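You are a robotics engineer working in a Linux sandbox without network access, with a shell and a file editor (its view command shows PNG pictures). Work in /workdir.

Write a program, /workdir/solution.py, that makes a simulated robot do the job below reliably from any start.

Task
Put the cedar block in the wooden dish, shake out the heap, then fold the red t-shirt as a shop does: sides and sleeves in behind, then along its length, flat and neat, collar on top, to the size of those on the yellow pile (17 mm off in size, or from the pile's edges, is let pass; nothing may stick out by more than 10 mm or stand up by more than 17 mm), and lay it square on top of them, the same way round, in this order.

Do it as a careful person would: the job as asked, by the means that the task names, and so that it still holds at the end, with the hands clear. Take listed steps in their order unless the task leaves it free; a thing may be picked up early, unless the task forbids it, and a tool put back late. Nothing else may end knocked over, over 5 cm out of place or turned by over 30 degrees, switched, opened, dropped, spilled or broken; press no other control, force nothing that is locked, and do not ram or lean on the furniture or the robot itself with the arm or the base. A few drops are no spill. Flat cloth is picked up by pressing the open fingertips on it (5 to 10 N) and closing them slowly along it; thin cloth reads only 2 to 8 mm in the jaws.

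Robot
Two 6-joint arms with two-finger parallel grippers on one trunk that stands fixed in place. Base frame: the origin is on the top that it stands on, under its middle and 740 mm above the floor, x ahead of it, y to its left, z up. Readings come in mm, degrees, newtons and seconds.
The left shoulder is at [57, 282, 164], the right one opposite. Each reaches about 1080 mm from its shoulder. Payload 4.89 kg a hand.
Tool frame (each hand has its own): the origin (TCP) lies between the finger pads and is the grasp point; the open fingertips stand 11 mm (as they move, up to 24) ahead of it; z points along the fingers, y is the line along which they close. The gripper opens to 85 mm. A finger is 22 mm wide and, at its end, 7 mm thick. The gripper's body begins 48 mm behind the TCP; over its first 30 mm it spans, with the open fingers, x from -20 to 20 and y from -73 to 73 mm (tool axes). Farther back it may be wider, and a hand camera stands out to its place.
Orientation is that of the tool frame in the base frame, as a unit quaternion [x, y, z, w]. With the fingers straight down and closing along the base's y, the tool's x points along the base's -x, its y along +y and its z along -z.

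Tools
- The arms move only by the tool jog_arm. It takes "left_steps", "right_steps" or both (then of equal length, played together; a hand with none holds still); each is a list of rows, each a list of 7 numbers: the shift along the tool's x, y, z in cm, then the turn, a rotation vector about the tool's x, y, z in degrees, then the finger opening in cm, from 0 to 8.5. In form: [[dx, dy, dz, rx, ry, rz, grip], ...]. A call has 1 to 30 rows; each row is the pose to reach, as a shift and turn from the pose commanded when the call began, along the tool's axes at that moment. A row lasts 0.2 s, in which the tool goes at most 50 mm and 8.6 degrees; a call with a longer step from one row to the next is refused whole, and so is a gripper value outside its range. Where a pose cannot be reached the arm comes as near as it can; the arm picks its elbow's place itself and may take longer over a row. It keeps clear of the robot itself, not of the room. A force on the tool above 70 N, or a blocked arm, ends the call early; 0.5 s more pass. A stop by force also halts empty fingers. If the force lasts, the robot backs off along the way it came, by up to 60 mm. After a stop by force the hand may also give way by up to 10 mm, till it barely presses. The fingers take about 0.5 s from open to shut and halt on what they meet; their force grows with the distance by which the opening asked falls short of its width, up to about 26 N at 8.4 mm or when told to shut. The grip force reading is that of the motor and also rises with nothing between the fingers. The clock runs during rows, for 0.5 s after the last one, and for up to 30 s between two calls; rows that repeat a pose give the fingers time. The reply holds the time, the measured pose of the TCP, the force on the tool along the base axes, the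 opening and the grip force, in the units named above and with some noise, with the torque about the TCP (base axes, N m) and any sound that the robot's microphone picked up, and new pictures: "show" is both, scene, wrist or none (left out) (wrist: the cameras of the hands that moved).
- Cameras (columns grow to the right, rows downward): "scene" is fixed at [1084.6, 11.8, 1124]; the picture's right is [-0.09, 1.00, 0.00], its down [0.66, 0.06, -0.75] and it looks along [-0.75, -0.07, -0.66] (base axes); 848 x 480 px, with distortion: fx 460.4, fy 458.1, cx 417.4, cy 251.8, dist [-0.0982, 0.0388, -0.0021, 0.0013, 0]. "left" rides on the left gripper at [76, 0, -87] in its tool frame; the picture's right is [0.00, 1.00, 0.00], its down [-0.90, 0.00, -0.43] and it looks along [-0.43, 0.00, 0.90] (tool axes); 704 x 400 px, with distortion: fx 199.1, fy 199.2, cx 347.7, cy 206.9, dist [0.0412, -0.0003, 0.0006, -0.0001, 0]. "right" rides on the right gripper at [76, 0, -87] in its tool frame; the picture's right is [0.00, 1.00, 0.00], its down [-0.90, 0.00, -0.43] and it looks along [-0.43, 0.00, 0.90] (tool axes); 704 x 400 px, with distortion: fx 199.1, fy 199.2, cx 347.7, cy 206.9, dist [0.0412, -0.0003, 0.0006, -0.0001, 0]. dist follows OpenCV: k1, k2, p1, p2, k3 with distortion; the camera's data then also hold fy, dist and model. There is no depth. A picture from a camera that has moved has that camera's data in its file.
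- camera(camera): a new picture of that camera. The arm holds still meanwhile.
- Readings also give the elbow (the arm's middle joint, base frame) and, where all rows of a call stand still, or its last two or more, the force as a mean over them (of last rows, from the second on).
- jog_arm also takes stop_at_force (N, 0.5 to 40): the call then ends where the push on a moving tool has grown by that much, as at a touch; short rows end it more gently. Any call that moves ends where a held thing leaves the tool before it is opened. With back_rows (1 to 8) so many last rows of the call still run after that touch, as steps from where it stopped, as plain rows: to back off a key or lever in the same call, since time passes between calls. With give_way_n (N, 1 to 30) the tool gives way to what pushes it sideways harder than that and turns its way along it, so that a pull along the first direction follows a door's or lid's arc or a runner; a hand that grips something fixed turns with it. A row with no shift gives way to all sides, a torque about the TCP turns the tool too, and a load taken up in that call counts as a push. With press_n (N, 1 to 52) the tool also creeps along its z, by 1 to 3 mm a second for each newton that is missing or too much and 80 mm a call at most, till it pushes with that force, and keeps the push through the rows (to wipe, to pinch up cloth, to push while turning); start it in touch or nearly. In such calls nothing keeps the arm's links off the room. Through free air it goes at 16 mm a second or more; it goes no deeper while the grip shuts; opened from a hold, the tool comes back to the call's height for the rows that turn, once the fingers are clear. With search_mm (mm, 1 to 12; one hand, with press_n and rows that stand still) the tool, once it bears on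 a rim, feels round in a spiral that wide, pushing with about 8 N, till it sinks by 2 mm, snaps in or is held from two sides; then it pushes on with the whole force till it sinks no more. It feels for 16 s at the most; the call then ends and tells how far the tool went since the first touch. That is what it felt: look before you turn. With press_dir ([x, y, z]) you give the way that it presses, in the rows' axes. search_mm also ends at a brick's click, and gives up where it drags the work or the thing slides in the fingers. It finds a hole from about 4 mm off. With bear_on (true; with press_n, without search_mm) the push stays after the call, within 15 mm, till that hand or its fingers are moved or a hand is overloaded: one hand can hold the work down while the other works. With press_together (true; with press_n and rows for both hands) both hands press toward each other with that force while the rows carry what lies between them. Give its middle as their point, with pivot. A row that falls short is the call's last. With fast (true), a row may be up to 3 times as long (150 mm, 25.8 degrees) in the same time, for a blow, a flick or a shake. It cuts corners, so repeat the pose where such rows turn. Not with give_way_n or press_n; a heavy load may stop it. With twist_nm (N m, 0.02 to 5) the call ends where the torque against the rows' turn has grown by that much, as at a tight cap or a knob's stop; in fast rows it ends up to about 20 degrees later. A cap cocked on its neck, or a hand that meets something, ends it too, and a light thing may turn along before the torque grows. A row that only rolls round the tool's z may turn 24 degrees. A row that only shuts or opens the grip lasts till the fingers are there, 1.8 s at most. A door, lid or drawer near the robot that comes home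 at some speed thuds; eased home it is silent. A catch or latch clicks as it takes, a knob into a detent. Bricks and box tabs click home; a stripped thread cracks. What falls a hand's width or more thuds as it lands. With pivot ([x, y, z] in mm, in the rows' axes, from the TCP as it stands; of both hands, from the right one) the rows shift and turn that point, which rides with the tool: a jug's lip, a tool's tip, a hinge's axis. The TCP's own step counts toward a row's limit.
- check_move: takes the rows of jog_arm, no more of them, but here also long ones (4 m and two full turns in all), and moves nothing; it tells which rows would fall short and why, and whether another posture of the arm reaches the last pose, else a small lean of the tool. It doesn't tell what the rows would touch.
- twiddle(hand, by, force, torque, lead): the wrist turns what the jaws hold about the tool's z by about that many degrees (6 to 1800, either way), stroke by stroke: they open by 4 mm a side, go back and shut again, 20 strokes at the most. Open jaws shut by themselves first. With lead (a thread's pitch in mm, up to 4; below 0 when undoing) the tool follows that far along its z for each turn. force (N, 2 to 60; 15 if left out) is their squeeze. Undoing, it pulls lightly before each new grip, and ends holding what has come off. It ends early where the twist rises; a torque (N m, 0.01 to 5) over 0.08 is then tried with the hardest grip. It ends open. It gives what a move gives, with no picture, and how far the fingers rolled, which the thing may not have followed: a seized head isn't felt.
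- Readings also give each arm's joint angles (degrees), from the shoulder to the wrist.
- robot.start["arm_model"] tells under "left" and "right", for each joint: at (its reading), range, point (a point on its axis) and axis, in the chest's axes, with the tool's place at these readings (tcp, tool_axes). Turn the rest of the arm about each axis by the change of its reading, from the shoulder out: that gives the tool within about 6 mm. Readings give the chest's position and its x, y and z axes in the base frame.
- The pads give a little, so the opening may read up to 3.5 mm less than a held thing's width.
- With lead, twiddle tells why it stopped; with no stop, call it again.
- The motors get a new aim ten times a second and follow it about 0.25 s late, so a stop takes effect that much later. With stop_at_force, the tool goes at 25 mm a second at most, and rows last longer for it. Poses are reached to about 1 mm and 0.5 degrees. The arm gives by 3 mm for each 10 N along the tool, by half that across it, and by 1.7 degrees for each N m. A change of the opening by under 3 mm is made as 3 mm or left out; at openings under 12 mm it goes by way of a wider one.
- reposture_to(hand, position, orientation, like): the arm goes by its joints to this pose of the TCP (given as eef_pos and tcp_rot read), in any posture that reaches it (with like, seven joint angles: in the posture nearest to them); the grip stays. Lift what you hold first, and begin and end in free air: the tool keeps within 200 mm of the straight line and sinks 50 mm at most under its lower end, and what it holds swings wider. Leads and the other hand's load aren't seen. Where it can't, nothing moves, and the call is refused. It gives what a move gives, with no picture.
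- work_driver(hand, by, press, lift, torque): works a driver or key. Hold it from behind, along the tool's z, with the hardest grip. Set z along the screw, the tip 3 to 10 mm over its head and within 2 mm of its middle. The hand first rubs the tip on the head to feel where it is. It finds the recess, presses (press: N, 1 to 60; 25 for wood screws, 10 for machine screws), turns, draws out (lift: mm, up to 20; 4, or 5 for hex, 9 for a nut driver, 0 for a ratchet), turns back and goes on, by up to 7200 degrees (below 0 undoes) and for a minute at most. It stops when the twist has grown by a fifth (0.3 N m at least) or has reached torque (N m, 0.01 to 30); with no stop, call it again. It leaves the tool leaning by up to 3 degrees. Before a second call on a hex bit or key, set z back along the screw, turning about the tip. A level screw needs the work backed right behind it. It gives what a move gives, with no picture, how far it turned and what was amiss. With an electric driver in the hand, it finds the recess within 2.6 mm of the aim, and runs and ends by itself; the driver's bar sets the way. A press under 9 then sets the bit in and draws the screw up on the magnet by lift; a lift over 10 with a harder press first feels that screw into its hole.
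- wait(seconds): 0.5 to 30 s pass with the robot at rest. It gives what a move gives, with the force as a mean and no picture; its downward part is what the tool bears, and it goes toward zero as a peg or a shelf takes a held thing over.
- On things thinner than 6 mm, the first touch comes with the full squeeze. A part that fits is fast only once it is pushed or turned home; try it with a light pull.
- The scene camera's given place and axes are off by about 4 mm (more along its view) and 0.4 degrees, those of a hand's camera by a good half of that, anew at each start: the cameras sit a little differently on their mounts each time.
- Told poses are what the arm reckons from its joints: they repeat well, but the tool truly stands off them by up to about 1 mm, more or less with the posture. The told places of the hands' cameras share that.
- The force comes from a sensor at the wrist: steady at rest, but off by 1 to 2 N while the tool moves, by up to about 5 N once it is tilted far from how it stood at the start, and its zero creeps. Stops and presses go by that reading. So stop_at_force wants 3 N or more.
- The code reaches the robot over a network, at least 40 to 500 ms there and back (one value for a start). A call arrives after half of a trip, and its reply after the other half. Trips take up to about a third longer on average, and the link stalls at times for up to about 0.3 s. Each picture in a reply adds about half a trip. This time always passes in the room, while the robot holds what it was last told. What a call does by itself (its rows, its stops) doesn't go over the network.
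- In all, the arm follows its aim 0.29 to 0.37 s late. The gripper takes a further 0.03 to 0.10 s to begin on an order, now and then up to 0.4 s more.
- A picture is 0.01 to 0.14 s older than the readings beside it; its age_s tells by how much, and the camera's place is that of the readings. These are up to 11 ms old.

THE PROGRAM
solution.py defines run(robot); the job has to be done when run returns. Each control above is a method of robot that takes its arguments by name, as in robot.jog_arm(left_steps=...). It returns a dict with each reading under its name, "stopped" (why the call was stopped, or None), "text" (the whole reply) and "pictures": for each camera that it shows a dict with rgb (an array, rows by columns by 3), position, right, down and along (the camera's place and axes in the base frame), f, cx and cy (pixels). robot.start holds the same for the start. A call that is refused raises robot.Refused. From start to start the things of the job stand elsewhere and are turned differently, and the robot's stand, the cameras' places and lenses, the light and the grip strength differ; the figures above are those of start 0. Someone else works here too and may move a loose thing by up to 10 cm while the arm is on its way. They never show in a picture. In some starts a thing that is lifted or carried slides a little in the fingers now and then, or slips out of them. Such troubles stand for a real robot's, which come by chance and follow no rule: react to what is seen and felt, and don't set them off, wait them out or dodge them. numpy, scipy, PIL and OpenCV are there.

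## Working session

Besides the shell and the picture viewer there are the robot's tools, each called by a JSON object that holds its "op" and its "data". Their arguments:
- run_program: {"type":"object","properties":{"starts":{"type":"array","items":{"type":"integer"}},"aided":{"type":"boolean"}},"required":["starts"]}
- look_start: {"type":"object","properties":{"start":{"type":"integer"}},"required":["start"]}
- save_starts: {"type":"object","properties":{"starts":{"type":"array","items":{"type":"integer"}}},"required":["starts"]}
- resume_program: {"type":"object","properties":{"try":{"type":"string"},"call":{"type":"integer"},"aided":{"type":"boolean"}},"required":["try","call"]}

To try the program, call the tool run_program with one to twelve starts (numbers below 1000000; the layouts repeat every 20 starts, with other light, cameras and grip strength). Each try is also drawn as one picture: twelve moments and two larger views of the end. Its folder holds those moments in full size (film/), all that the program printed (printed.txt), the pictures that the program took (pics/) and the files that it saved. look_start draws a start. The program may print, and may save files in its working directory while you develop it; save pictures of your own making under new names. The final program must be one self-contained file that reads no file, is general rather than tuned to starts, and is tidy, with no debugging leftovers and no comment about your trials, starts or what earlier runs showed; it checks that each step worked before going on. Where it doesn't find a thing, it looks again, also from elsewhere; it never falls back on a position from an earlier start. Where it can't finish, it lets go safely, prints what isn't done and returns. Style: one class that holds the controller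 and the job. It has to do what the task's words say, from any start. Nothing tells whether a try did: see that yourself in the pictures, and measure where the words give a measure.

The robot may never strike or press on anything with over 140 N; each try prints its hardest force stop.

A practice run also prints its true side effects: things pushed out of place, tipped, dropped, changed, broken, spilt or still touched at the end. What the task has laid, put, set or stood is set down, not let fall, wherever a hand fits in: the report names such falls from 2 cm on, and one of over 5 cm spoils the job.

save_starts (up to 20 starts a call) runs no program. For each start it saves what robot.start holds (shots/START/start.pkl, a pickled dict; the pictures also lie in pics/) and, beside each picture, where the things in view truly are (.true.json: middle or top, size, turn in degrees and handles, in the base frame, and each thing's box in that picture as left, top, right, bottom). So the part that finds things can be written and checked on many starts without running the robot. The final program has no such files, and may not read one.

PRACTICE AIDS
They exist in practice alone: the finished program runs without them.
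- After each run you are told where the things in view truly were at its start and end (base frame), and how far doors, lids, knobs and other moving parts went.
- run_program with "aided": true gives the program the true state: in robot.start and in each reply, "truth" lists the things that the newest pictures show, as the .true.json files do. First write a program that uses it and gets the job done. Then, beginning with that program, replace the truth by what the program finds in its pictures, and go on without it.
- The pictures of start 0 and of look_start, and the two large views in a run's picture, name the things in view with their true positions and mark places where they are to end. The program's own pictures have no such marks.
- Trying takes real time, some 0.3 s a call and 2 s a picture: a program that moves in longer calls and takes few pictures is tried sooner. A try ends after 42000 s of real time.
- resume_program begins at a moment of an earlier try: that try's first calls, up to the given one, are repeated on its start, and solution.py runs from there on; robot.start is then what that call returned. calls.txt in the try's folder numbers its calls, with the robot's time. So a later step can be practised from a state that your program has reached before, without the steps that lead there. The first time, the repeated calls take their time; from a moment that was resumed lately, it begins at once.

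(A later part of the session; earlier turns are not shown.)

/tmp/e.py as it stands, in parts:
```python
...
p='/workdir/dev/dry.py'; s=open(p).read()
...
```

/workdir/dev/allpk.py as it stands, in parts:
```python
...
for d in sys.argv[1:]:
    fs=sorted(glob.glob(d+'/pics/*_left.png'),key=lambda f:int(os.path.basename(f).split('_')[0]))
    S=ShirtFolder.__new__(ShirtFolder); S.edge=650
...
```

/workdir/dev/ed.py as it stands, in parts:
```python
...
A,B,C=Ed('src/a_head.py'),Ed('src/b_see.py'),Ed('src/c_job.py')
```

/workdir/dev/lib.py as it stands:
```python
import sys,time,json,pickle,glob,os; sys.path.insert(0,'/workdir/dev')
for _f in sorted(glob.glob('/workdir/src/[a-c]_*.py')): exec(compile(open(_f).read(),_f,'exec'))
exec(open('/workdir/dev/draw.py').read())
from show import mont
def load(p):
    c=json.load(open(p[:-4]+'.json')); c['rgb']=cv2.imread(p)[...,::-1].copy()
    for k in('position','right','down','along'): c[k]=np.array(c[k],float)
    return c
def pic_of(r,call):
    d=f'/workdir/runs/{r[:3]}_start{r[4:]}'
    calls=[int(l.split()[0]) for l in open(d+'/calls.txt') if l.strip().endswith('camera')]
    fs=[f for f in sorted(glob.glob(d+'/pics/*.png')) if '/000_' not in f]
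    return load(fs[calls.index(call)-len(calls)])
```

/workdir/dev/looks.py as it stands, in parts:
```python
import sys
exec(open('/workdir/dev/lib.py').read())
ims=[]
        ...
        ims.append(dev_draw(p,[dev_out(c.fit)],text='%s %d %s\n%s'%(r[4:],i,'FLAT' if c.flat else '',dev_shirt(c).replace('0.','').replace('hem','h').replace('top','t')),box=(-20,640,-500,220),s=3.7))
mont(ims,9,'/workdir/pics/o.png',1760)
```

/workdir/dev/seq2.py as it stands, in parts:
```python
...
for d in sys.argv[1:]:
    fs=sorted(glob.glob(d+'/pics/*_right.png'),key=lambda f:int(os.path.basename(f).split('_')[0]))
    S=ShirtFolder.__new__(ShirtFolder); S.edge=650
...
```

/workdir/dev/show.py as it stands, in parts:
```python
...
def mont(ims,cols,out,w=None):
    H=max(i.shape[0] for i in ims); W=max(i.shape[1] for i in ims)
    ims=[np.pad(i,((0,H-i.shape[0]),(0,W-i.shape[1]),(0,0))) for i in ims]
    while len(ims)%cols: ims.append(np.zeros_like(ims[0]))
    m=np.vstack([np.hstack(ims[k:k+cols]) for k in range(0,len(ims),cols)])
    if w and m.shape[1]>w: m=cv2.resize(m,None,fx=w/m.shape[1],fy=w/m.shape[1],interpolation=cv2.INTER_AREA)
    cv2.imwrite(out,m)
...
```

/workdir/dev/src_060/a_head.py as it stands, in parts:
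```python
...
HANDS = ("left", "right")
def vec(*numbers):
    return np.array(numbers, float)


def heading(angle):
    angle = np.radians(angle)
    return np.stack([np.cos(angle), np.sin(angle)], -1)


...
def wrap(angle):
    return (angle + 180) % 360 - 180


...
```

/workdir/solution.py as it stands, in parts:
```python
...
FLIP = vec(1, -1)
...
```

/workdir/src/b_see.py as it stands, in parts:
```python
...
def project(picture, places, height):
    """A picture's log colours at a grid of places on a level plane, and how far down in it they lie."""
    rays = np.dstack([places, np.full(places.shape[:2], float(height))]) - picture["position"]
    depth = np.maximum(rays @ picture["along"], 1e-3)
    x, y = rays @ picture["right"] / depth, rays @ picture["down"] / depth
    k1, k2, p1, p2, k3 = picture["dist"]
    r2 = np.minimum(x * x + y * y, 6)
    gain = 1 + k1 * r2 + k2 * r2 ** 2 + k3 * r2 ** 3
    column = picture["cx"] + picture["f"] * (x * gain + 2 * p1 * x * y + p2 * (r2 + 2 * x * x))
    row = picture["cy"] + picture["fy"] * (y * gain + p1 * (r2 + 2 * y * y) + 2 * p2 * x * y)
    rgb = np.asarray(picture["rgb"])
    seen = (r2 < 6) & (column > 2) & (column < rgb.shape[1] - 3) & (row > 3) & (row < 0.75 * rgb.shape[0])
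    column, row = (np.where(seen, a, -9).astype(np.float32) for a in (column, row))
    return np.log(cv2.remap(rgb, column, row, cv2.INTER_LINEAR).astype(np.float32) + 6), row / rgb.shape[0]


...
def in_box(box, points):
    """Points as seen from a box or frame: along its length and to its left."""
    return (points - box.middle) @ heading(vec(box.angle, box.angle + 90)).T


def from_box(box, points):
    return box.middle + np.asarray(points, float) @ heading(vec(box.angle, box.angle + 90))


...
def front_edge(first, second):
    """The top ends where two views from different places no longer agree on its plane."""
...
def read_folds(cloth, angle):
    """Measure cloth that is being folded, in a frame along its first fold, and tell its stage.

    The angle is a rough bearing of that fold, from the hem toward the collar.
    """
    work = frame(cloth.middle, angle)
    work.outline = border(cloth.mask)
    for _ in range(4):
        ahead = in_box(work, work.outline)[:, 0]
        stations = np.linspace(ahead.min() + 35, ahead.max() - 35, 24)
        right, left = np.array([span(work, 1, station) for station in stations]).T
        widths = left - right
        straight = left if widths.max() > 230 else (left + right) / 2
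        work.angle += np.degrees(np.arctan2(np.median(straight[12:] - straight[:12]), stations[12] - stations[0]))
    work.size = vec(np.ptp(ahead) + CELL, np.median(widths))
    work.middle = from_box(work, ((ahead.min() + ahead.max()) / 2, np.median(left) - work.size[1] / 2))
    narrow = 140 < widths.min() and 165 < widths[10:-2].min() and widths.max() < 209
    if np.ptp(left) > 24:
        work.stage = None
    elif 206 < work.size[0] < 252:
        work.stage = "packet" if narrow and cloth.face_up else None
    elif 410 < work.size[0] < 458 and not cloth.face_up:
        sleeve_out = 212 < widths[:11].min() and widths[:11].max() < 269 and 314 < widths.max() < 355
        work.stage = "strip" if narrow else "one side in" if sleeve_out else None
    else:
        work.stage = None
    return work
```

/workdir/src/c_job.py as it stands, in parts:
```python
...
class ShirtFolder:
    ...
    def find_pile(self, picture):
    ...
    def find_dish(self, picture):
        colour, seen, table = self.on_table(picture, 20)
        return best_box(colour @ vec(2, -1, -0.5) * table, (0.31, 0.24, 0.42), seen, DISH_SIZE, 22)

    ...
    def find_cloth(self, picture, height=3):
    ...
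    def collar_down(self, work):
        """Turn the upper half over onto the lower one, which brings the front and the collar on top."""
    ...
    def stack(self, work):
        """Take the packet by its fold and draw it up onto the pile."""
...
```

```bash
cd /workdir; sed -i 's/314 < widths.max() < 355/319 < widths.max() < 355/' src/b_see.py; cat > dev/seq3.py <<'EOF'
import sys
exec(open('/workdir/dev/lib.py').read())
def view(p,w,u,v,s=1.1):
    G=from_box(w,np.stack(np.meshgrid(np.arange(u[1],u[0],-s),np.arange(v[1],v[0],-s),indexing='ij'),-1))
    im=np.ascontiguousarray(np.clip((np.exp(project(p,G,7)[0])-6),0,255)[...,::-1].astype(np.uint8))
    return im,lambda q:(int((v[1]-q[1])/s),int((u[1]-q[0])/s))
class Got(Exception): pass
ims=[]
for d in sys.argv[1:]:
    key=lambda f:int(os.path.basename(f).split('_')[0])
    fs=sorted(glob.glob(d+'/pics/*_right.png'),key=key); ls=sorted(glob.glob(d+'/pics/*_left.png'),key=key)
    S=ShirtFolder.__new__(ShirtFolder); S.edge=front_edge(load(fs[1]),load(fs[2])); S.tried=[]
    S.pile=S.find_pile(load(ls[2])); S.dish=S.find_dish(load(fs[-2]))
    P=[load(f) for f in fs[-14:]]
    k=max(i for i,p in enumerate(P) if p['position'][2]>540)+(d[-3:]=='216')
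    c=S.find_cloth(P[k+2],7); work=read_folds(c,100)
    def pinch(st,way): raise Got(st)
    S.pinch=pinch
    try: S.collar_down(work)
    except Got as g: st=g.args[0]
    print(d[-3:],work.stage,{h:(np.round(in_box(work,st[h][:2])),round(wrap(st[h][3]-work.angle)),np.round(st[h][4:6]@heading(vec(work.angle,work.angle+90)).T),st[h][6]) for h in HANDS})
    a,px=view(P[k+2],work,(40,240),(-115,115))
    for h in HANDS: cv2.circle(a,px(in_box(work,st[h][:2])),3,(0,255,0),1)
    b,px=view(P[k+3],work,(-290,-10),(-115,115))
    im=np.vstack([a,b]); cv2.putText(im,d[-3:],(4,14),0,.5,(0,0,0),2); ims.append(im)
mont(ims,6,'/workdir/pics/o.png',1750)
EOF
python3 dev/seq3.py runs/060_start*
```

```text
200 strip {'left': (array([197., -70.]), 91, array([5., 0.]), np.float64(32.0)), 'right': (array([188.,  82.]), -89, array([ 5., 12.]), np.float64(32.0))}
201 strip {'left': (array([194., -73.]), 90, array([5., 0.]), np.float64(32.0)), 'right': (array([193.,  79.]), -90, array([5., 0.]), np.float64(32.0))}
203 strip {'left': (array([185., -74.]), 90, array([5., 0.]), np.float64(32.0)), 'right': (array([198.,  78.]), -90, array([ 5., 12.]), np.float64(32.0))}
206 strip {'left': (array([193., -75.]), 90, array([  5., -24.]), np.float64(32.0)), 'right': (array([191.,  77.]), -90, array([  5., -24.]), np.float64(32.0))}
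208 strip {'left': (array([196., -73.]), 90, array([5., 0.]), np.float64(32.0)), 'right': (array([191.,  79.]), -90, array([ 5., 12.]), np.float64(32.0))}
210 strip {'left': (array([192., -76.]), 90, array([  5., -24.]), np.float64(32.0)), 'right': (array([186.,  76.]), -90, array([  5., -12.]), np.float64(32.0))}
211 strip {'left': (array([191., -76.]), 90, array([5., 0.]), np.float64(32.0)), 'right': (array([189.,  76.]), -90, array([ 5., 12.]), np.float64(32.0))}
214 strip {'left': (array([190., -77.]), 90, array([  5., -12.]), np.float64(32.0)), 'right': (array([190.,  75.]), -90, array([5., 0.]), np.float64(32.0))}
215 strip {'left': (array([195., -75.]), 90, array([5., 0.]), np.float64(32.0)), 'right': (array([195.,  77.]), -90, array([5., 0.]), np.float64(32.0))}
216 strip {'left': (array([197., -72.]), 90, array([5., 0.]), np.float64(32.0)), 'right': (array([187.,  80.]), -90, array([ 5., 12.]), np.float64(32.0))}
218 strip {'left': (array([203., -72.]), 91, array([5., 0.]), np.float64(32.0)), 'right': (array([187.,  80.]), -89, array([ 5., 12.]), np.float64(32.0))}
219 strip {'left': (array([190., -75.]), 90, array([ 5., -0.]), np.float64(32.0)), 'right': (array([188.,  77.]), -90, array([ 5., -0.]), np.float64(32.0))}
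```

View /workdir/pics/o.png

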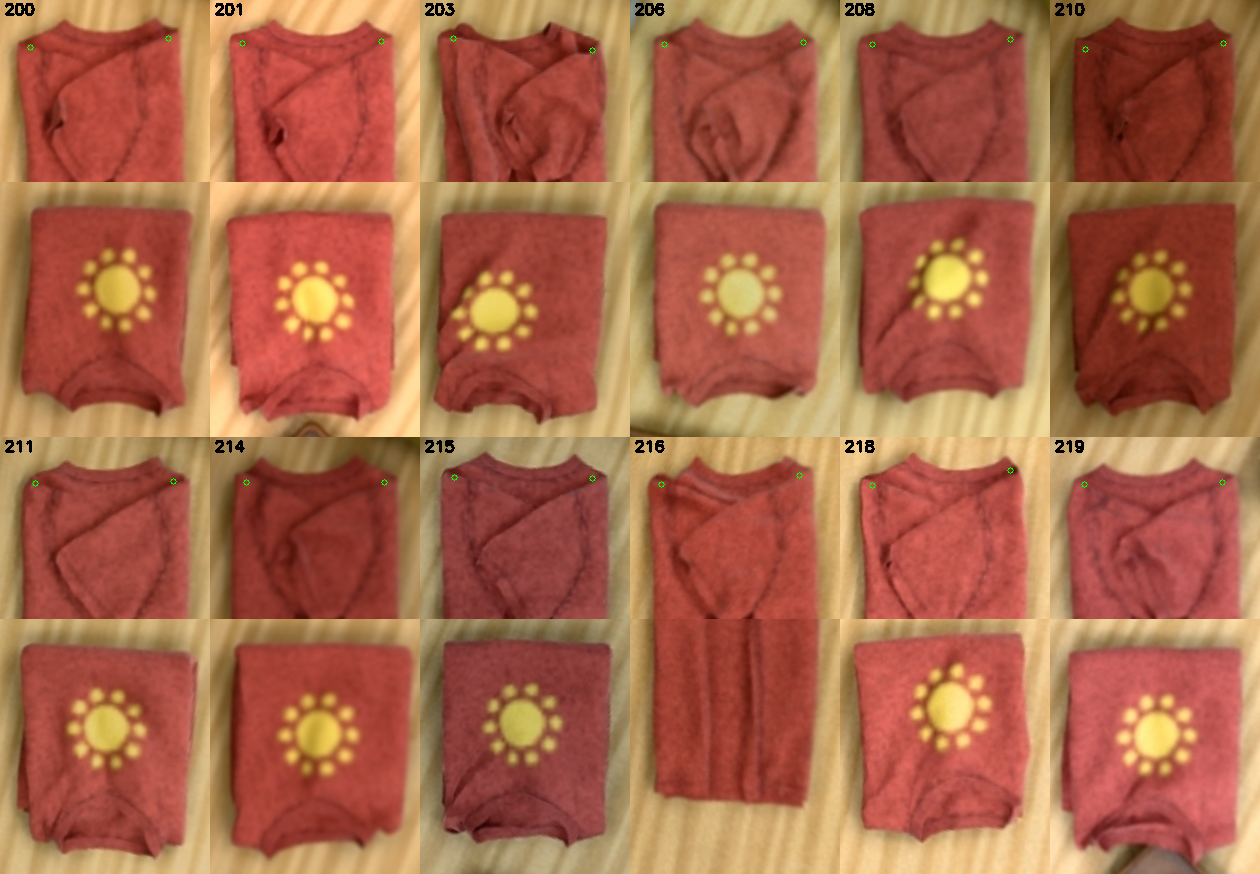

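```bash
cd /workdir; python3 - <<'EOF'
exec(open('/workdir/dev/ed.py').read())
C("BY_SIDE * FLIP + ((0, 0), (0, 9))","BY_SIDE * FLIP + ((0, 3), (0, 9))")
B("319 < widths.max() < 355","316 < widths.max() < 353")
EOF
python3 dev/build.py final; cp -r src dev/src_061; python3 -m pyflakes solution.py 2>&1 | head; awk 'length>132' solution.py | wc -l; cat src/a_head.py; cat src/z_run.py
```

```text
python3.13: No module named pyflakes
0
"""Put the block in the dish, shake out the red t-shirt, fold it and lay it on the yellow pile.

Lengths are in mm and angles in degrees, in the base frame. A hand's pose is seven numbers:
the place of the fingertips (x, y) and the height of their lowest corner, the yaw of the tool (the
fingers close at right angles to it), the lean of the wrist (along x and y) and the finger opening.
"""
from contextlib import suppress
from types import SimpleNamespace

import cv2
import numpy as np
from scipy import ndimage
from scipy.spatial.transform import Rotation

HANDS = ("left", "right")


def vec(*numbers):
    return np.array(numbers, float)


def heading(angle):
    angle = np.radians(angle)
    return np.stack([np.cos(angle), np.sin(angle)], -1)


def bearing(direction):
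    return np.degrees(np.arctan2(direction[..., 1], direction[..., 0]))


def wrap(angle):
    return (angle + 180) % 360 - 180


def length(vector):
    return np.linalg.norm(vector, axis=-1)


def unit(vector):
    return vector / np.maximum(length(vector), 1e-9)[..., None]


def leftward(direction):
    return np.stack([-direction[..., 1], direction[..., 0]], -1)


def pose(place, height, yaw, opening=0.0, lean=(0.0, 0.0)):
    return vec(place[0], place[1], height, yaw, lean[0], lean[1], opening)


def changed(old, rise=0.0, shift=(0.0, 0.0), opening=None):
    return pose(old[:2] + shift, old[2] + rise, old[3], old[6] if opening is None else opening, old[4:6])


def along(corners, step):
    """Points spread evenly along a chain of corners."""
    points = []
    for a, b in zip(corners, corners[1:]):
        count = max(1, round(length(b - a) / step))
        points += [a + (b - a) * (k + 0.5) / count for k in range(count)]
    return np.array(points)


# ---------------------------------------------------------------------------- the arms

SHOULDER = vec(60, -420, 164)
JOINT_RANGE = np.array([[-170, 170], [-95, 112], [2, 158], [-66, 273], [15, 165], [-175, 175]])
# Each link is a row of balls between two points of the arm:
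# the points, the stretch between them that it covers, the radii at its ends, the count.
LINKS = {"foot": ((0, 1), (0, 1), (72, 72), 2), "shoulder": ((1, 2), (0, 1.07), (82, 93), 3),
         "upper arm": ((2, 3), (0.2, 0.53), (54, 64), 3), "elbow cap": ((2, 3), (0.69, 0.89), (74, 107), 3),
         "elbow": ((4, 3), (0, 0.6), (70, 70), 2), "forearm": ((4, 5), (0.15, 0.9), (52, 56), 7),
         "wrist": ((5, 6), (0, 0.8), (62, 75), 3), "knuckle": ((6, 7), (0.45, 0.96), (40, 51), 2),
         "hand": ((7, 8), (0.2, 1.3), (42, 38), 6), "camera": ((9, 9), (0, 0), (25, 25), 1),
         "fingers": ((10, 11), (0, 1), (22, 22), 2)}
BALL_MIX = np.array([np.eye(12)[a] * (1 - f) + np.eye(12)[b] * f
                     for (a, b), stretch, _, count in LINKS.values() for f in np.linspace(*stretch, count)])
BALL_RADIUS = np.concatenate([np.linspace(*radii, count) for _, _, radii, count in LINKS.values()])
BALL_LINK = np.repeat(np.arange(len(LINKS)), [link[3] for link in LINKS.values()])
LEANS = np.array([(x, y) for x in range(-56, 57, 8) for y in range(-56, 57, 8) if np.hypot(x, y) <= 57], float)
ARM_GAP, HOVER = 10, 22
HALF_WAY_DOWN = vec(0, 0, HOVER / 2, 0, 0, 0, 0)


def fingertips(axes, opening):
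    """From the TCP to the middle of the fingertips, at the height of their lowest corner."""
    reach = 24 - 57 * (1 - np.sqrt(1 - ((opening / 2 - 5) / 57) ** 2))
    drop = 9 * abs(axes[..., 2:, 0]) + (opening / 2 + 5) * abs(axes[..., 2:, 1])
    return axes[..., 2] * reach - drop * vec(0, 0, 1)


def tilting(lean):
    lean = np.radians(lean)
    return Rotation.from_rotvec(np.stack([-lean[..., 1], lean[..., 0], 0 * lean[..., 0]], -1)).as_matrix()


def tool_frames(poses):
    """TCP places and tool axes (as columns) of a list of poses."""
    upright = np.zeros((len(poses), 3, 3))
    upright[:, :2, 0] = -heading(poses[:, 3])
    upright[:, :2, 1] = heading(poses[:, 3] + 90)
    upright[:, 2, 2] = -1
    axes = tilting(poses[:, 4:6]) @ upright
    return poses[:, :3] - fingertips(axes, poses[:, 6:]), axes


def arm_shape(hand, poses):
    """Balls that cover the arm in its elbow-up posture, and the room left to its joints' ends."""
    def dot(a, b):
        return (a * b).sum(1)

    tcp, axes = tool_frames(poses)
    side = -1 if hand == "left" else 1
    mirror, up = vec(1, side, 1), vec(0, 0, 1)
    tool_x, tool_z = axes[..., 0] * mirror, axes[..., 2] * mirror
    wrist = tcp * mirror - 242 * tool_z
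    radius = np.maximum(length((wrist - SHOULDER)[:, :2]), 1)
    pan = np.radians(bearing(wrist - SHOULDER)) - np.arcsin(np.minimum(134 / radius, 1))
    out = np.stack([np.cos(pan), np.sin(pan), 0 * pan], 1)
    inward = np.cross(up, out)
    knuckle = unit(np.cross(tool_z, inward))
    reach, rise = dot(wrist - 100 * knuckle - SHOULDER, out), (wrist - 100 * knuckle - SHOULDER)[:, 2]
    cosine = (reach ** 2 + rise ** 2 - 425 ** 2 - 392 ** 2) / (2 * 425 * 392)
    bend = np.arccos(np.clip(cosine, -1, 1))
    lift = np.arctan2(reach, rise) - np.arctan2(392 * np.sin(bend), 425 + 392 * np.cos(bend))
    joints = np.degrees(np.stack([
        pan, lift, bend, lift + bend + np.arctan2(knuckle[:, 2], dot(knuckle, out)),
        np.arccos(np.clip(dot(tool_z, inward), -1, 1)),
        np.arctan2(dot(np.cross(tool_x, knuckle), tool_z), -dot(tool_x, knuckle))], 1))
    joints[:, 5] += 360 * np.round((joints[:, 0] - side * poses[:, 3] - joints[:, 5]) / 360)
    room = 5 * np.minimum(joints - JOINT_RANGE[:, 0], JOINT_RANGE[:, 1] - joints).min(1)
    room = np.minimum.reduce([room, radius - 160, (0.96 - cosine) * 300])
    shoulder = SHOULDER + 0 * out
    elbow = shoulder + 425 * (np.sin(lift)[:, None] * out + np.cos(lift)[:, None] * up)
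    chain = [shoulder - 100 * up, shoulder, shoulder + 138 * inward, elbow + 138 * inward, elbow,
             shoulder + reach[:, None] * out + rise[:, None] * up, wrist - 100 * knuckle, wrist]
    on_tool = [(0, 0, -70), (76, 0, -87), (0, 42, -45), (0, -42, -45)]
    points = [p * mirror for p in chain] + [tcp + axes @ vec(*p) for p in on_tool]
    return (BALL_MIX @ np.stack(points, 1)).astype(np.float32), room


def ball_gap(balls, others, mine=slice(None), theirs=slice(None)):
    a, b = balls[..., mine, :], others[..., theirs, :]
    squares = (a * a).sum(-1)[..., None] + (b * b).sum(-1)[..., None, :] - 2 * a @ np.swapaxes(b, -1, -2)
    gaps = np.sqrt(np.maximum(squares, 0)) - (BALL_RADIUS[mine][:, None] + BALL_RADIUS[theirs]).astype(np.float32)
    return gaps.min((-1, -2))


def arm_room(hand, poses, table_edge):
    """The arm's balls and their least distance from its own body, the mast, the top and the room.

    The bench stands between a wall on the left and a pillar on the right.
    """
    balls, room = arm_shape(hand, poses)
    x, y, z = np.moveaxis(balls, -1, 0)
    behind = min(table_edge - 625, 0)
    wall = np.hypot(np.maximum(x - behind + 65, 0), np.maximum(477 - y, 0))
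    pillar = np.hypot(np.maximum(x - behind - 70, 0), np.maximum(y + 532, 0))
    mast = np.minimum(np.hypot(x - 25 + 0.236 * z, y) - 28, length(balls - vec(0, 0, 50)) - 60)
    moving = BALL_LINK >= 2
    gaps = [(np.minimum.reduce([wall, pillar, mast]) - BALL_RADIUS)[:, moving].min(1),
            (z - BALL_RADIUS)[:, moving & (BALL_LINK <= 7)].min(1) - 35,
            ball_gap(balls, balls, BALL_LINK >= 7, BALL_LINK <= 3), room]
    return balls, np.minimum.reduce(gaps)


def best_leans(hand, path, fixed, others, table_edge):
    """Lean the wrist along a path of poses, as little as keeps the arm clear of everything."""
    options = np.repeat(path[:, None], len(LEANS), 1)
    astray = length(LEANS - path[:, None, 4:6])
    options[..., 4:6] = LEANS
    balls, room = arm_room(hand, options.reshape(-1, 7), table_edge)
    balls = balls.reshape(len(path), len(LEANS), -1, 3)
    room = np.minimum(room.reshape(len(path), -1), ball_gap(balls, others[:, None]) - ARM_GAP)
    cost = astray ** 2 / 10 + np.maximum(16 - room, 0) ** 2 * 4
    cost[fixed] = 1e4 * astray[fixed] ** 2
    change = length(LEANS[:, None] - LEANS)
    change = change ** 2 * np.where(change < 12, 0.3, 30)
    total, came_from = cost[0], []
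    for row in cost[1:]:
        came_from.append((total + change).argmin(1))
        total = row + (total + change).min(1)
    picks = [total.argmin()]
    for previous in came_from[::-1]:
        picks.append(previous[picks[-1]])
    leaned = path.copy()
    leaned[~fixed, 4:6] = ndimage.gaussian_filter1d(LEANS[picks[::-1]], 0.7, axis=0, mode="nearest")[~fixed]
    return leaned


def pair_room(paths, table_edge):
    """The least clearance of the two arms, pose by pose."""
    (left, left_room), (right, right_room) = (arm_room(hand, paths[hand], table_edge) for hand in HANDS)
    return np.minimum.reduce([left_room, right_room, ball_gap(left, right) - ARM_GAP])


def line_of(pair):
    """Bearing from the right hand's place to the left hand's; 90 is the natural one."""
    return wrap(bearing(pair[..., 0, :2] - pair[..., 1, :2]) - 90) + 90


def stance_options(places, height, yaws, pitches, opening):
    """For each place, the poses with any of its yaws and any lean about the fingers' line."""
    options = np.zeros((len(places), yaws.shape[1], len(pitches), 7))
    options[..., :2] = places[:, None, None]
    options[..., 2] = height
    options[..., 3] = yaws[..., None]
    options[..., 4:6] = heading(yaws)[:, :, None] * pitches[:, None]
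    options[..., 6] = opening
    return options.reshape(len(places), -1, 7)


def cramp(room):
    return np.maximum(22 - room, 0) ** 2 / 8 + 1000 * (room < 4)


def best_stances(pairs, height, table_edge, twists, pitches, opening=32, lean=(0, 0), drift=None):
    """For pairs of places: both hands' poses, closing across the line between them, and their cost.

    With a drift, the poses also have to leave room for shifting by that much.
    """
    options = []
    for index, hand in enumerate(HANDS):
        yaws = line_of(pairs)[:, None] + vec(*twists) - 180 * (hand == "left")
        options.append(stance_options(pairs[:, index], height, yaws, vec(*pitches), opening))
        options[-1][..., 4:6] += lean
    liking = (np.minimum(abs(vec(*twists)), 30)[:, None] / 10 + vec(*pitches) ** 2 / 40).ravel()
    total = 0
    for shift in [HALF_WAY_DOWN] if drift is None else [HALF_WAY_DOWN, pose(drift, 0, 0)]:
        balls, costs = [], []
        for hand, poses in zip(HANDS, options):
            shape, room = arm_room(hand, poses.reshape(-1, 7) + shift, table_edge)
            balls.append(shape.reshape(len(pairs), -1, len(BALL_RADIUS), 3))
            costs.append(cramp(room).reshape(len(pairs), -1) + liking)
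        between = cramp(ball_gap(balls[0][:, :, None], balls[1][:, None]) - ARM_GAP)
        total = np.maximum(total, costs[0][:, :, None] + costs[1][:, None] + between)
    rows = np.arange(len(pairs))
    left, right = np.unravel_index(total.reshape(len(pairs), -1).argmin(1), total.shape[1:])
    return np.stack([options[0][rows, left], options[1][rows, right]], 1), total[rows, left, right]


def spread(corners, counts):
    """Poses between corners, so many for each leg, with the first corner in front."""
    legs = [np.linspace(a, b, count + 1)[1:] for a, b, count in zip(corners, corners[1:], counts)]
    return np.vstack([corners[:1]] + legs)


def rows_needed(path, step, turn):
    tcp, axes = tool_frames(path)
    turns = Rotation.from_matrix(np.swapaxes(axes[:-1], 1, 2) @ axes[1:]).magnitude()
    need = np.maximum.reduce([length(np.diff(tcp, axis=0)) / step, np.degrees(turns) / turn,
                              abs(np.diff(path[:, 3])) / turn])
    return np.maximum(np.ceil(need - 1e-6), 1).astype(int)



def run(robot):
    ShirtFolder(robot).run()
```

{"op": "run_program", "data": {"starts": [222,224,225,226,227,229,230,232,233,234,236,237]}}

```text
start 222: the program ran to its end; ended at 746 s after 230 calls; force stops 0; side effects: none; picture: runs/061_start222/film.png
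truly, at the start (base frame, mm): cedar block middle [471.0, 230.0, 51.0], turned 107.0 degrees; wooden dish top [490.0, -513.0, 5.0], turned 82.0 degrees; red t-shirt middle [179.0, 98.0, 31.0], its own corners (two of the hem, then the upper outer ends) [[247.0, 100.0, 2.0], [188.0, 96.0, 2.0], [145.0, 196.0, 1.0], [234.0, 23.0, 1.0]], the middle of its top edge [79.0, 107.0, 2.0], 20% lying open; folded child t-shirt middle [453.0, 229.0, 31.0], turned 93.0 degrees; folded child t-shirt middle [455.0, 232.0, 10.0], turned 91.0 degrees
truly, at the end (base frame, mm): cedar block middle [491.0, -520.0, 14.0], turned 172.0 degrees; wooden dish top [490.0, -513.0, 5.0], turned 82.0 degrees; red t-shirt middle [467.0, 228.0, 53.0], its own corners (two of the hem, then the upper outer ends) [[384.0, 198.0, 52.0], [385.0, 262.0, 47.0], [417.0, 184.0, 63.0], [482.0, 138.0, 46.0]], the middle of its top edge [354.0, 224.0, 43.0], 27% lying open; folded child t-shirt middle [454.0, 229.0, 31.0], turned 93.0 degrees; folded child t-shirt middle [456.0, 233.0, 10.0], turned 91.0 degrees; wooden dish middle [490.0, -513.0, 12.0], turned 82.0 degrees
setback: stopped in row 4 (left hand): the held thing left the tool; the commanded pose is now the measured one
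setback: a fold did not come out neatly
done

start 224: the program ran to its end; ended at 311 s after 111 calls; force stops 0; side effects: none; picture: runs/061_start224/film.png
truly, at the start (base frame, mm): cedar block middle [439.0, 212.0, 51.0], turned 103.0 degrees; wooden dish top [491.0, -527.0, 5.0], turned 108.0 degrees; red t-shirt middle [109.0, 134.0, 31.0], its own corners (two of the hem, then the upper outer ends) [[172.0, 157.0, 2.0], [118.0, 135.0, 1.0], [46.0, 217.0, 1.0], [183.0, 80.0, 1.0]], the middle of its top edge [10.0, 112.0, 2.0], 21% lying open; folded child t-shirt middle [421.0, 212.0, 31.0], turned 89.0 degrees; folded child t-shirt middle [424.0, 215.0, 10.0], turned 87.0 degrees
truly, at the end (base frame, mm): cedar block middle [485.0, -528.0, 14.0], turned -162.0 degrees; wooden dish top [491.0, -527.0, 5.0], turned 108.0 degrees; red t-shirt middle [432.0, 205.0, 53.0], its own corners (two of the hem, then the upper outer ends) [[338.0, 170.0, 51.0], [346.0, 228.0, 51.0], [387.0, 157.0, 64.0], [469.0, 186.0, 55.0]], the middle of its top edge [319.0, 191.0, 44.0], 27% lying open; folded child t-shirt middle [421.0, 212.0, 31.0], turned 89.0 degrees; folded child t-shirt middle [424.0, 215.0, 10.0], turned 87.0 degrees; wooden dish middle [491.0, -527.0, 12.0], turned 108.0 degrees
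done

start 225: the program ran to its end; ended at 727 s after 216 calls; force stops 0; side effects: none; picture: runs/061_start225/film.png
truly, at the start (base frame, mm): cedar block middle [493.0, 233.0, 51.0], turned 107.0 degrees; wooden dish top [550.0, -510.0, 5.0], turned 118.0 degrees; red t-shirt middle [165.0, 203.0, 31.0], its own corners (two of the hem, then the upper outer ends) [[232.0, 208.0, 2.0], [174.0, 201.0, 2.0], [127.0, 299.0, 1.0], [222.0, 130.0, 1.0]], the middle of its top edge [64.0, 208.0, 2.0], 20% lying open; folded child t-shirt middle [475.0, 232.0, 31.0], turned 93.0 degrees; folded child t-shirt middle [478.0, 235.0, 10.0], turned 91.0 degrees
truly, at the end (base frame, mm): cedar block middle [543.0, -503.0, 14.0], turned -153.0 degrees; wooden dish top [550.0, -510.0, 5.0], turned 118.0 degrees; red t-shirt middle [490.0, 223.0, 52.0], its own corners (two of the hem, then the upper outer ends) [[408.0, 183.0, 49.0], [419.0, 260.0, 47.0], [444.0, 181.0, 64.0], [459.0, 136.0, 47.0]], the middle of its top edge [373.0, 232.0, 43.0], 29% lying open; folded child t-shirt middle [477.0, 234.0, 31.0], turned 92.0 degrees; folded child t-shirt middle [478.0, 236.0, 10.0], turned 91.0 degrees; wooden dish middle [550.0, -510.0, 12.0], turned 118.0 degrees
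setback: the shirt has lost its shape
done

start 226: the program ran to its end; ended at 472 s after 150 calls; force stops 0; side effects: none; picture: runs/061_start226/film.png
truly, at the start (base frame, mm): cedar block middle [311.0, 221.0, 51.0], turned 138.0 degrees; wooden dish top [325.0, -501.0, 5.0], turned 101.0 degrees; red t-shirt middle [-25.0, 161.0, 31.0], its own corners (two of the hem, then the upper outer ends) [[41.0, 147.0, 2.0], [-17.0, 156.0, 2.0], [-37.0, 264.0, 1.0], [11.0, 75.0, 1.0]], the middle of its top edge [-121.0, 192.0, 2.0], 20% lying open
truly, at the end (base frame, mm): cedar block middle [321.0, -503.0, 14.0], turned 11.0 degrees; wooden dish top [325.0, -501.0, 5.0], turned 101.0 degrees; red t-shirt middle [306.0, 221.0, 53.0], its own corners (two of the hem, then the upper outer ends) [[241.0, 147.0, 52.0], [230.0, 187.0, 50.0], [289.0, 165.0, 65.0], [295.0, 194.0, 49.0]], the middle of its top edge [216.0, 155.0, 45.0], 28% lying open; wooden dish middle [325.0, -501.0, 12.0], turned 101.0 degrees; folded child t-shirt middle [296.0, 211.0, 31.0], turned 123.0 degrees; folded child t-shirt middle [297.0, 215.0, 10.0], turned 122.0 degrees
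done

start 227: the program ran to its end; ended at 447 s after 144 calls; force stops 0; side effects: none; picture: runs/061_start227/film.png
truly, at the start (base frame, mm): cedar block middle [492.0, 178.0, 51.0], turned 104.0 degrees; wooden dish top [492.0, -519.0, 5.0], turned 109.0 degrees; red t-shirt middle [185.0, 87.0, 31.0], its own corners (two of the hem, then the upper outer ends) [[252.0, 96.0, 2.0], [195.0, 86.0, 1.0], [141.0, 181.0, 1.0], [247.0, 18.0, 1.0]], the middle of its top edge [84.0, 86.0, 2.0], 20% lying open; folded child t-shirt middle [474.0, 178.0, 31.0], turned 89.0 degrees; folded child t-shirt middle [476.0, 181.0, 10.0], turned 88.0 degrees; wooden dish middle [492.0, -519.0, 12.0], turned 109.0 degrees
truly, at the end (base frame, mm): cedar block middle [496.0, -518.0, 14.0], turned -161.0 degrees; wooden dish top [492.0, -519.0, 5.0], turned 109.0 degrees; red t-shirt middle [483.0, 184.0, 53.0], its own corners (two of the hem, then the upper outer ends) [[402.0, 151.0, 50.0], [403.0, 195.0, 51.0], [442.0, 126.0, 56.0], [469.0, 212.0, 51.0]], the middle of its top edge [368.0, 183.0, 43.0], 28% lying open; folded child t-shirt middle [474.0, 178.0, 31.0], turned 89.0 degrees; wooden dish middle [492.0, -519.0, 12.0], turned 109.0 degrees; folded child t-shirt middle [477.0, 181.0, 10.0], turned 88.0 degrees
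setback: the cloth is not in the left hand
done

start 229: the program ran to its end; ended at 697 s after 215 calls; force stops 0; side effects: none; picture: runs/061_start229/film.png
truly, at the start (base frame, mm): cedar block middle [458.0, 291.0, 51.0], turned 125.0 degrees; wooden dish top [445.0, -482.0, 5.0], turned 108.0 degrees; red t-shirt middle [153.0, 196.0, 31.0], its own corners (two of the hem, then the upper outer ends) [[217.0, 176.0, 2.0], [161.0, 191.0, 1.0], [152.0, 299.0, 1.0], [180.0, 107.0, 1.0]], the middle of its top edge [60.0, 237.0, 2.0], 21% lying open; folded child t-shirt middle [441.0, 285.0, 31.0], turned 111.0 degrees; folded child t-shirt middle [443.0, 289.0, 10.0], turned 110.0 degrees
truly, at the end (base frame, mm): cedar block middle [445.0, -478.0, 14.0], turned -162.0 degrees; wooden dish top [445.0, -482.0, 5.0], turned 108.0 degrees; red t-shirt middle [449.0, 286.0, 52.0], its own corners (two of the hem, then the upper outer ends) [[389.0, 242.0, 50.0], [366.0, 273.0, 49.0], [429.0, 226.0, 62.0], [462.0, 195.0, 54.0]], the middle of its top edge [340.0, 247.0, 43.0], 29% lying open; folded child t-shirt middle [442.0, 283.0, 31.0], turned 111.0 degrees; folded child t-shirt middle [443.0, 288.0, 10.0], turned 110.0 degrees; wooden dish middle [445.0, -482.0, 12.0], turned 108.0 degrees
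setback: the shirt has lost its shape
done

start 230: the program ran to its end; ended at 468 s after 142 calls; force stops 0; side effects: none; picture: runs/061_start230/film.png
truly, at the start (base frame, mm): cedar block middle [319.0, 327.0, 51.0], turned 126.0 degrees; wooden dish top [280.0, -494.0, 5.0], turned 74.0 degrees; red t-shirt middle [6.0, 150.0, 31.0], its own corners (two of the hem, then the upper outer ends) [[73.0, 158.0, 2.0], [15.0, 149.0, 1.0], [-37.0, 244.0, 1.0], [67.0, 80.0, 1.0]], the middle of its top edge [-95.0, 150.0, 2.0], 20% lying open; folded child t-shirt middle [302.0, 320.0, 31.0], turned 111.0 degrees; folded child t-shirt middle [304.0, 324.0, 10.0], turned 110.0 degrees
truly, at the end (base frame, mm): cedar block middle [284.0, -495.0, 14.0], turned 164.0 degrees; wooden dish top [280.0, -494.0, 5.0], turned 74.0 degrees; red t-shirt middle [309.0, 317.0, 52.0], its own corners (two of the hem, then the upper outer ends) [[254.0, 276.0, 50.0], [241.0, 310.0, 53.0], [278.0, 256.0, 55.0], [300.0, 287.0, 53.0]], the middle of its top edge [198.0, 276.0, 42.0], 30% lying open; folded child t-shirt middle [303.0, 320.0, 31.0], turned 111.0 degrees; folded child t-shirt middle [304.0, 324.0, 10.0], turned 110.0 degrees; wooden dish middle [280.0, -494.0, 12.0], turned 74.0 degrees
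done

start 232: the program ran to its end; ended at 663 s after 210 calls; force stops 0; side effects: none; picture: runs/061_start232/film.png
truly, at the start (base frame, mm): cedar block middle [464.0, 239.0, 51.0], turned 110.0 degrees; wooden dish top [424.0, -504.0, 5.0], turned 82.0 degrees; red t-shirt middle [155.0, 211.0, 32.0], its own corners (two of the hem, then the upper outer ends) [[219.0, 190.0, 2.0], [163.0, 206.0, 2.0], [155.0, 314.0, 1.0], [181.0, 122.0, 1.0]], the middle of its top edge [63.0, 253.0, 2.0], 21% lying open; folded child t-shirt middle [446.0, 238.0, 31.0], turned 96.0 degrees; folded child t-shirt middle [448.0, 241.0, 10.0], turned 95.0 degrees
truly, at the end (base frame, mm): cedar block middle [427.0, -508.0, 14.0], turned 173.0 degrees; wooden dish top [424.0, -504.0, 5.0], turned 82.0 degrees; red t-shirt middle [463.0, 236.0, 53.0], its own corners (two of the hem, then the upper outer ends) [[391.0, 193.0, 50.0], [399.0, 259.0, 47.0], [432.0, 183.0, 63.0], [425.0, 196.0, 51.0]], the middle of its top edge [350.0, 228.0, 43.0], 29% lying open; folded child t-shirt middle [446.0, 238.0, 31.0], turned 96.0 degrees; folded child t-shirt middle [448.0, 241.0, 10.0], turned 95.0 degrees; wooden dish middle [424.0, -504.0, 12.0], turned 82.0 degrees
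setback: a fold did not come out neatly
done

start 233: the program ran to its end; ended at 419 s after 137 calls; force stops 0; side effects: none; picture: runs/061_start233/film.png
truly, at the start (base frame, mm): cedar block middle [462.0, 146.0, 51.0], turned 87.0 degrees; wooden dish top [455.0, -487.0, 5.0], turned 126.0 degrees; red t-shirt middle [178.0, 212.0, 31.0], its own corners (two of the hem, then the upper outer ends) [[243.0, 229.0, 2.0], [187.0, 212.0, 2.0], [123.0, 300.0, 1.0], [247.0, 151.0, 1.0]], the middle of its top edge [78.0, 199.0, 2.0], 20% lying open; folded child t-shirt middle [445.0, 151.0, 31.0], turned 73.0 degrees; folded child t-shirt middle [449.0, 153.0, 10.0], turned 71.0 degrees; wooden dish middle [455.0, -487.0, 12.0], turned 126.0 degrees
truly, at the end (base frame, mm): cedar block middle [457.0, -490.0, 14.0], turned -144.0 degrees; wooden dish top [455.0, -487.0, 5.0], turned 126.0 degrees; red t-shirt middle [444.0, 140.0, 53.0], its own corners (two of the hem, then the upper outer ends) [[349.0, 122.0, 51.0], [368.0, 185.0, 47.0], [406.0, 101.0, 68.0], [401.0, 87.0, 51.0]], the middle of its top edge [350.0, 184.0, 48.0], 28% lying open; wooden dish middle [455.0, -487.0, 12.0], turned 126.0 degrees; folded child t-shirt middle [446.0, 151.0, 31.0], turned 73.0 degrees; folded child t-shirt middle [449.0, 153.0, 10.0], turned 71.0 degrees
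done

start 234: the program ran to its end; ended at 566 s after 178 calls; force stops 0; side effects: none; picture: runs/061_start234/film.png
truly, at the start (base frame, mm): cedar block middle [330.0, 275.0, 51.0], turned 95.0 degrees; wooden dish top [363.0, -505.0, 5.0], turned 120.0 degrees; red t-shirt middle [6.0, 198.0, 31.0], its own corners (two of the hem, then the upper outer ends) [[74.0, 194.0, 2.0], [15.0, 195.0, 2.0], [-19.0, 299.0, 1.0], [54.0, 119.0, 1.0]], the middle of its top edge [-93.0, 216.0, 2.0], 21% lying open; folded child t-shirt middle [312.0, 278.0, 31.0], turned 81.0 degrees; folded child t-shirt middle [315.0, 280.0, 10.0], turned 80.0 degrees
truly, at the end (base frame, mm): cedar block middle [367.0, -504.0, 14.0], turned -149.0 degrees; wooden dish top [363.0, -505.0, 5.0], turned 120.0 degrees; red t-shirt middle [325.0, 270.0, 52.0], its own corners (two of the hem, then the upper outer ends) [[237.0, 217.0, 51.0], [266.0, 287.0, 47.0], [273.0, 219.0, 57.0], [299.0, 301.0, 50.0]], the middle of its top edge [211.0, 283.0, 43.0], 29% lying open; folded child t-shirt middle [312.0, 278.0, 31.0], turned 81.0 degrees; wooden dish middle [363.0, -505.0, 12.0], turned 120.0 degrees; folded child t-shirt middle [315.0, 280.0, 10.0], turned 80.0 degrees
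done

start 236: the program ran to its end; ended at 1141 s after 312 calls; force stops 0; side effects: none; picture: runs/061_start236/film.png
truly, at the start (base frame, mm): cedar block middle [436.0, 291.0, 51.0], turned 103.0 degrees; wooden dish top [460.0, -565.0, 5.0], turned 79.0 degrees; red t-shirt middle [154.0, 205.0, 30.0], its own corners (two of the hem, then the upper outer ends) [[222.0, 200.0, 2.0], [163.0, 202.0, 1.0], [130.0, 306.0, 1.0], [200.0, 125.0, 1.0]], the middle of its top edge [54.0, 225.0, 2.0], 21% lying open; folded child t-shirt middle [418.0, 292.0, 31.0], turned 89.0 degrees; folded child t-shirt middle [421.0, 295.0, 10.0], turned 88.0 degrees
truly, at the end (base frame, mm): cedar block middle [460.0, -565.0, 14.0], turned 170.0 degrees; wooden dish top [460.0, -565.0, 5.0], turned 79.0 degrees; red t-shirt middle [435.0, 282.0, 52.0], its own corners (two of the hem, then the upper outer ends) [[362.0, 243.0, 51.0], [364.0, 304.0, 47.0], [402.0, 222.0, 62.0], [392.0, 222.0, 52.0]], the middle of its top edge [320.0, 302.0, 43.0], 29% lying open; folded child t-shirt middle [419.0, 292.0, 31.0], turned 89.0 degrees; folded child t-shirt middle [421.0, 295.0, 10.0], turned 88.0 degrees; wooden dish middle [460.0, -565.0, 12.0], turned 79.0 degrees
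setback: a fold did not come out neatly
setback: a fold did not come out neatly
setback: a fold did not come out neatly
setback: a fold did not come out neatly
done

start 237: the program ran to its end; ended at 1068 s after 294 calls; force stops 0; side effects: none; picture: runs/061_start237/film.png
truly, at the start (base frame, mm): cedar block middle [427.0, 295.0, 51.0], turned 88.0 degrees; wooden dish top [440.0, -479.0, 5.0], turned 104.0 degrees; red t-shirt middle [162.0, 105.0, 31.0], its own corners (two of the hem, then the upper outer ends) [[229.0, 97.0, 2.0], [170.0, 102.0, 2.0], [142.0, 207.0, 1.0], [204.0, 23.0, 1.0]], the middle of its top edge [63.0, 129.0, 2.0], 21% lying open; folded child t-shirt middle [410.0, 300.0, 31.0], turned 73.0 degrees; folded child t-shirt middle [413.0, 302.0, 10.0], turned 72.0 degrees
truly, at the end (base frame, mm): cedar block middle [432.0, -485.0, 14.0], turned 13.0 degrees; wooden dish top [440.0, -479.0, 5.0], turned 104.0 degrees; red t-shirt middle [421.0, 293.0, 52.0], its own corners (two of the hem, then the upper outer ends) [[337.0, 295.0, 51.0], [351.0, 347.0, 48.0], [371.0, 252.0, 59.0], [375.0, 275.0, 50.0]], the middle of its top edge [318.0, 332.0, 43.0], 29% lying open; folded child t-shirt middle [410.0, 300.0, 31.0], turned 73.0 degrees; folded child t-shirt middle [414.0, 302.0, 10.0], turned 72.0 degrees; wooden dish middle [440.0, -479.0, 12.0], turned 104.0 degrees
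setback: the cloth is not in the left hand
setback: a fold did not come out neatly
done
```

```bash
cd /workdir; python3 dev/endchk.py runs/061_start*
```

```text
222 size 224x187 off [-8  1  2  4] out 5 ang 0.5 h med 58 p98 68 max 68 packet pile [454. 229.] 182
224 size 224x186 off [-5  6 -4 -1] out 2 ang 2.1 h med 58 p98 66 max 70 packet pile [422. 211.] 180
225 size 231x188 off [-6  9  6 -1] out 6 ang -0.4 h med 54 p98 62 max 108 packet pile [478. 230.] 182
226 size 229x190 off [-6 -4  5 12] out 5 ang -3.7 h med 60 p98 70 max 72 packet pile [297. 212.] 214
227 size 227x186 off [-2 -7 -2  6] out 1 ang -0.7 h med 60 p98 68 max 110 packet pile [474. 178.] 180
229 size 230x187 off [ 2 -1 -3  4] out 4 ang -0.0 h med 60 p98 70 max 72 packet pile [442. 284.] 202
230 size 228x187 off [ 3  3 -6 -4] out 1 ang -0.2 h med 56 p98 64 max 68 packet pile [301. 321.] 202
232 size 235x192 off [-4  4  8  1] out 1 ang -0.0 h med 64 p98 72 max 100 packet pile [449. 238.] 187
233 size 219x191 off [ -2   9 -10  -2] out 4 ang 0.0 h med 64 p98 74 max 110 packet pile [442. 151.] 163
234 size 236x192 off [1 7 4 2] out 0 ang 2.3 h med 58 p98 64 max 110 packet pile [313. 275.] 172
236 size 233x188 off [-6  7  9 -4] out 3 ang -0.7 h med 62 p98 72 max 72 packet pile [420. 286.] 180
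237 size 232x191 off [-3  1  4  5] out 2 ang -1.2 h med 60 p98 66 max 68 packet pile [413. 297.] 163
```

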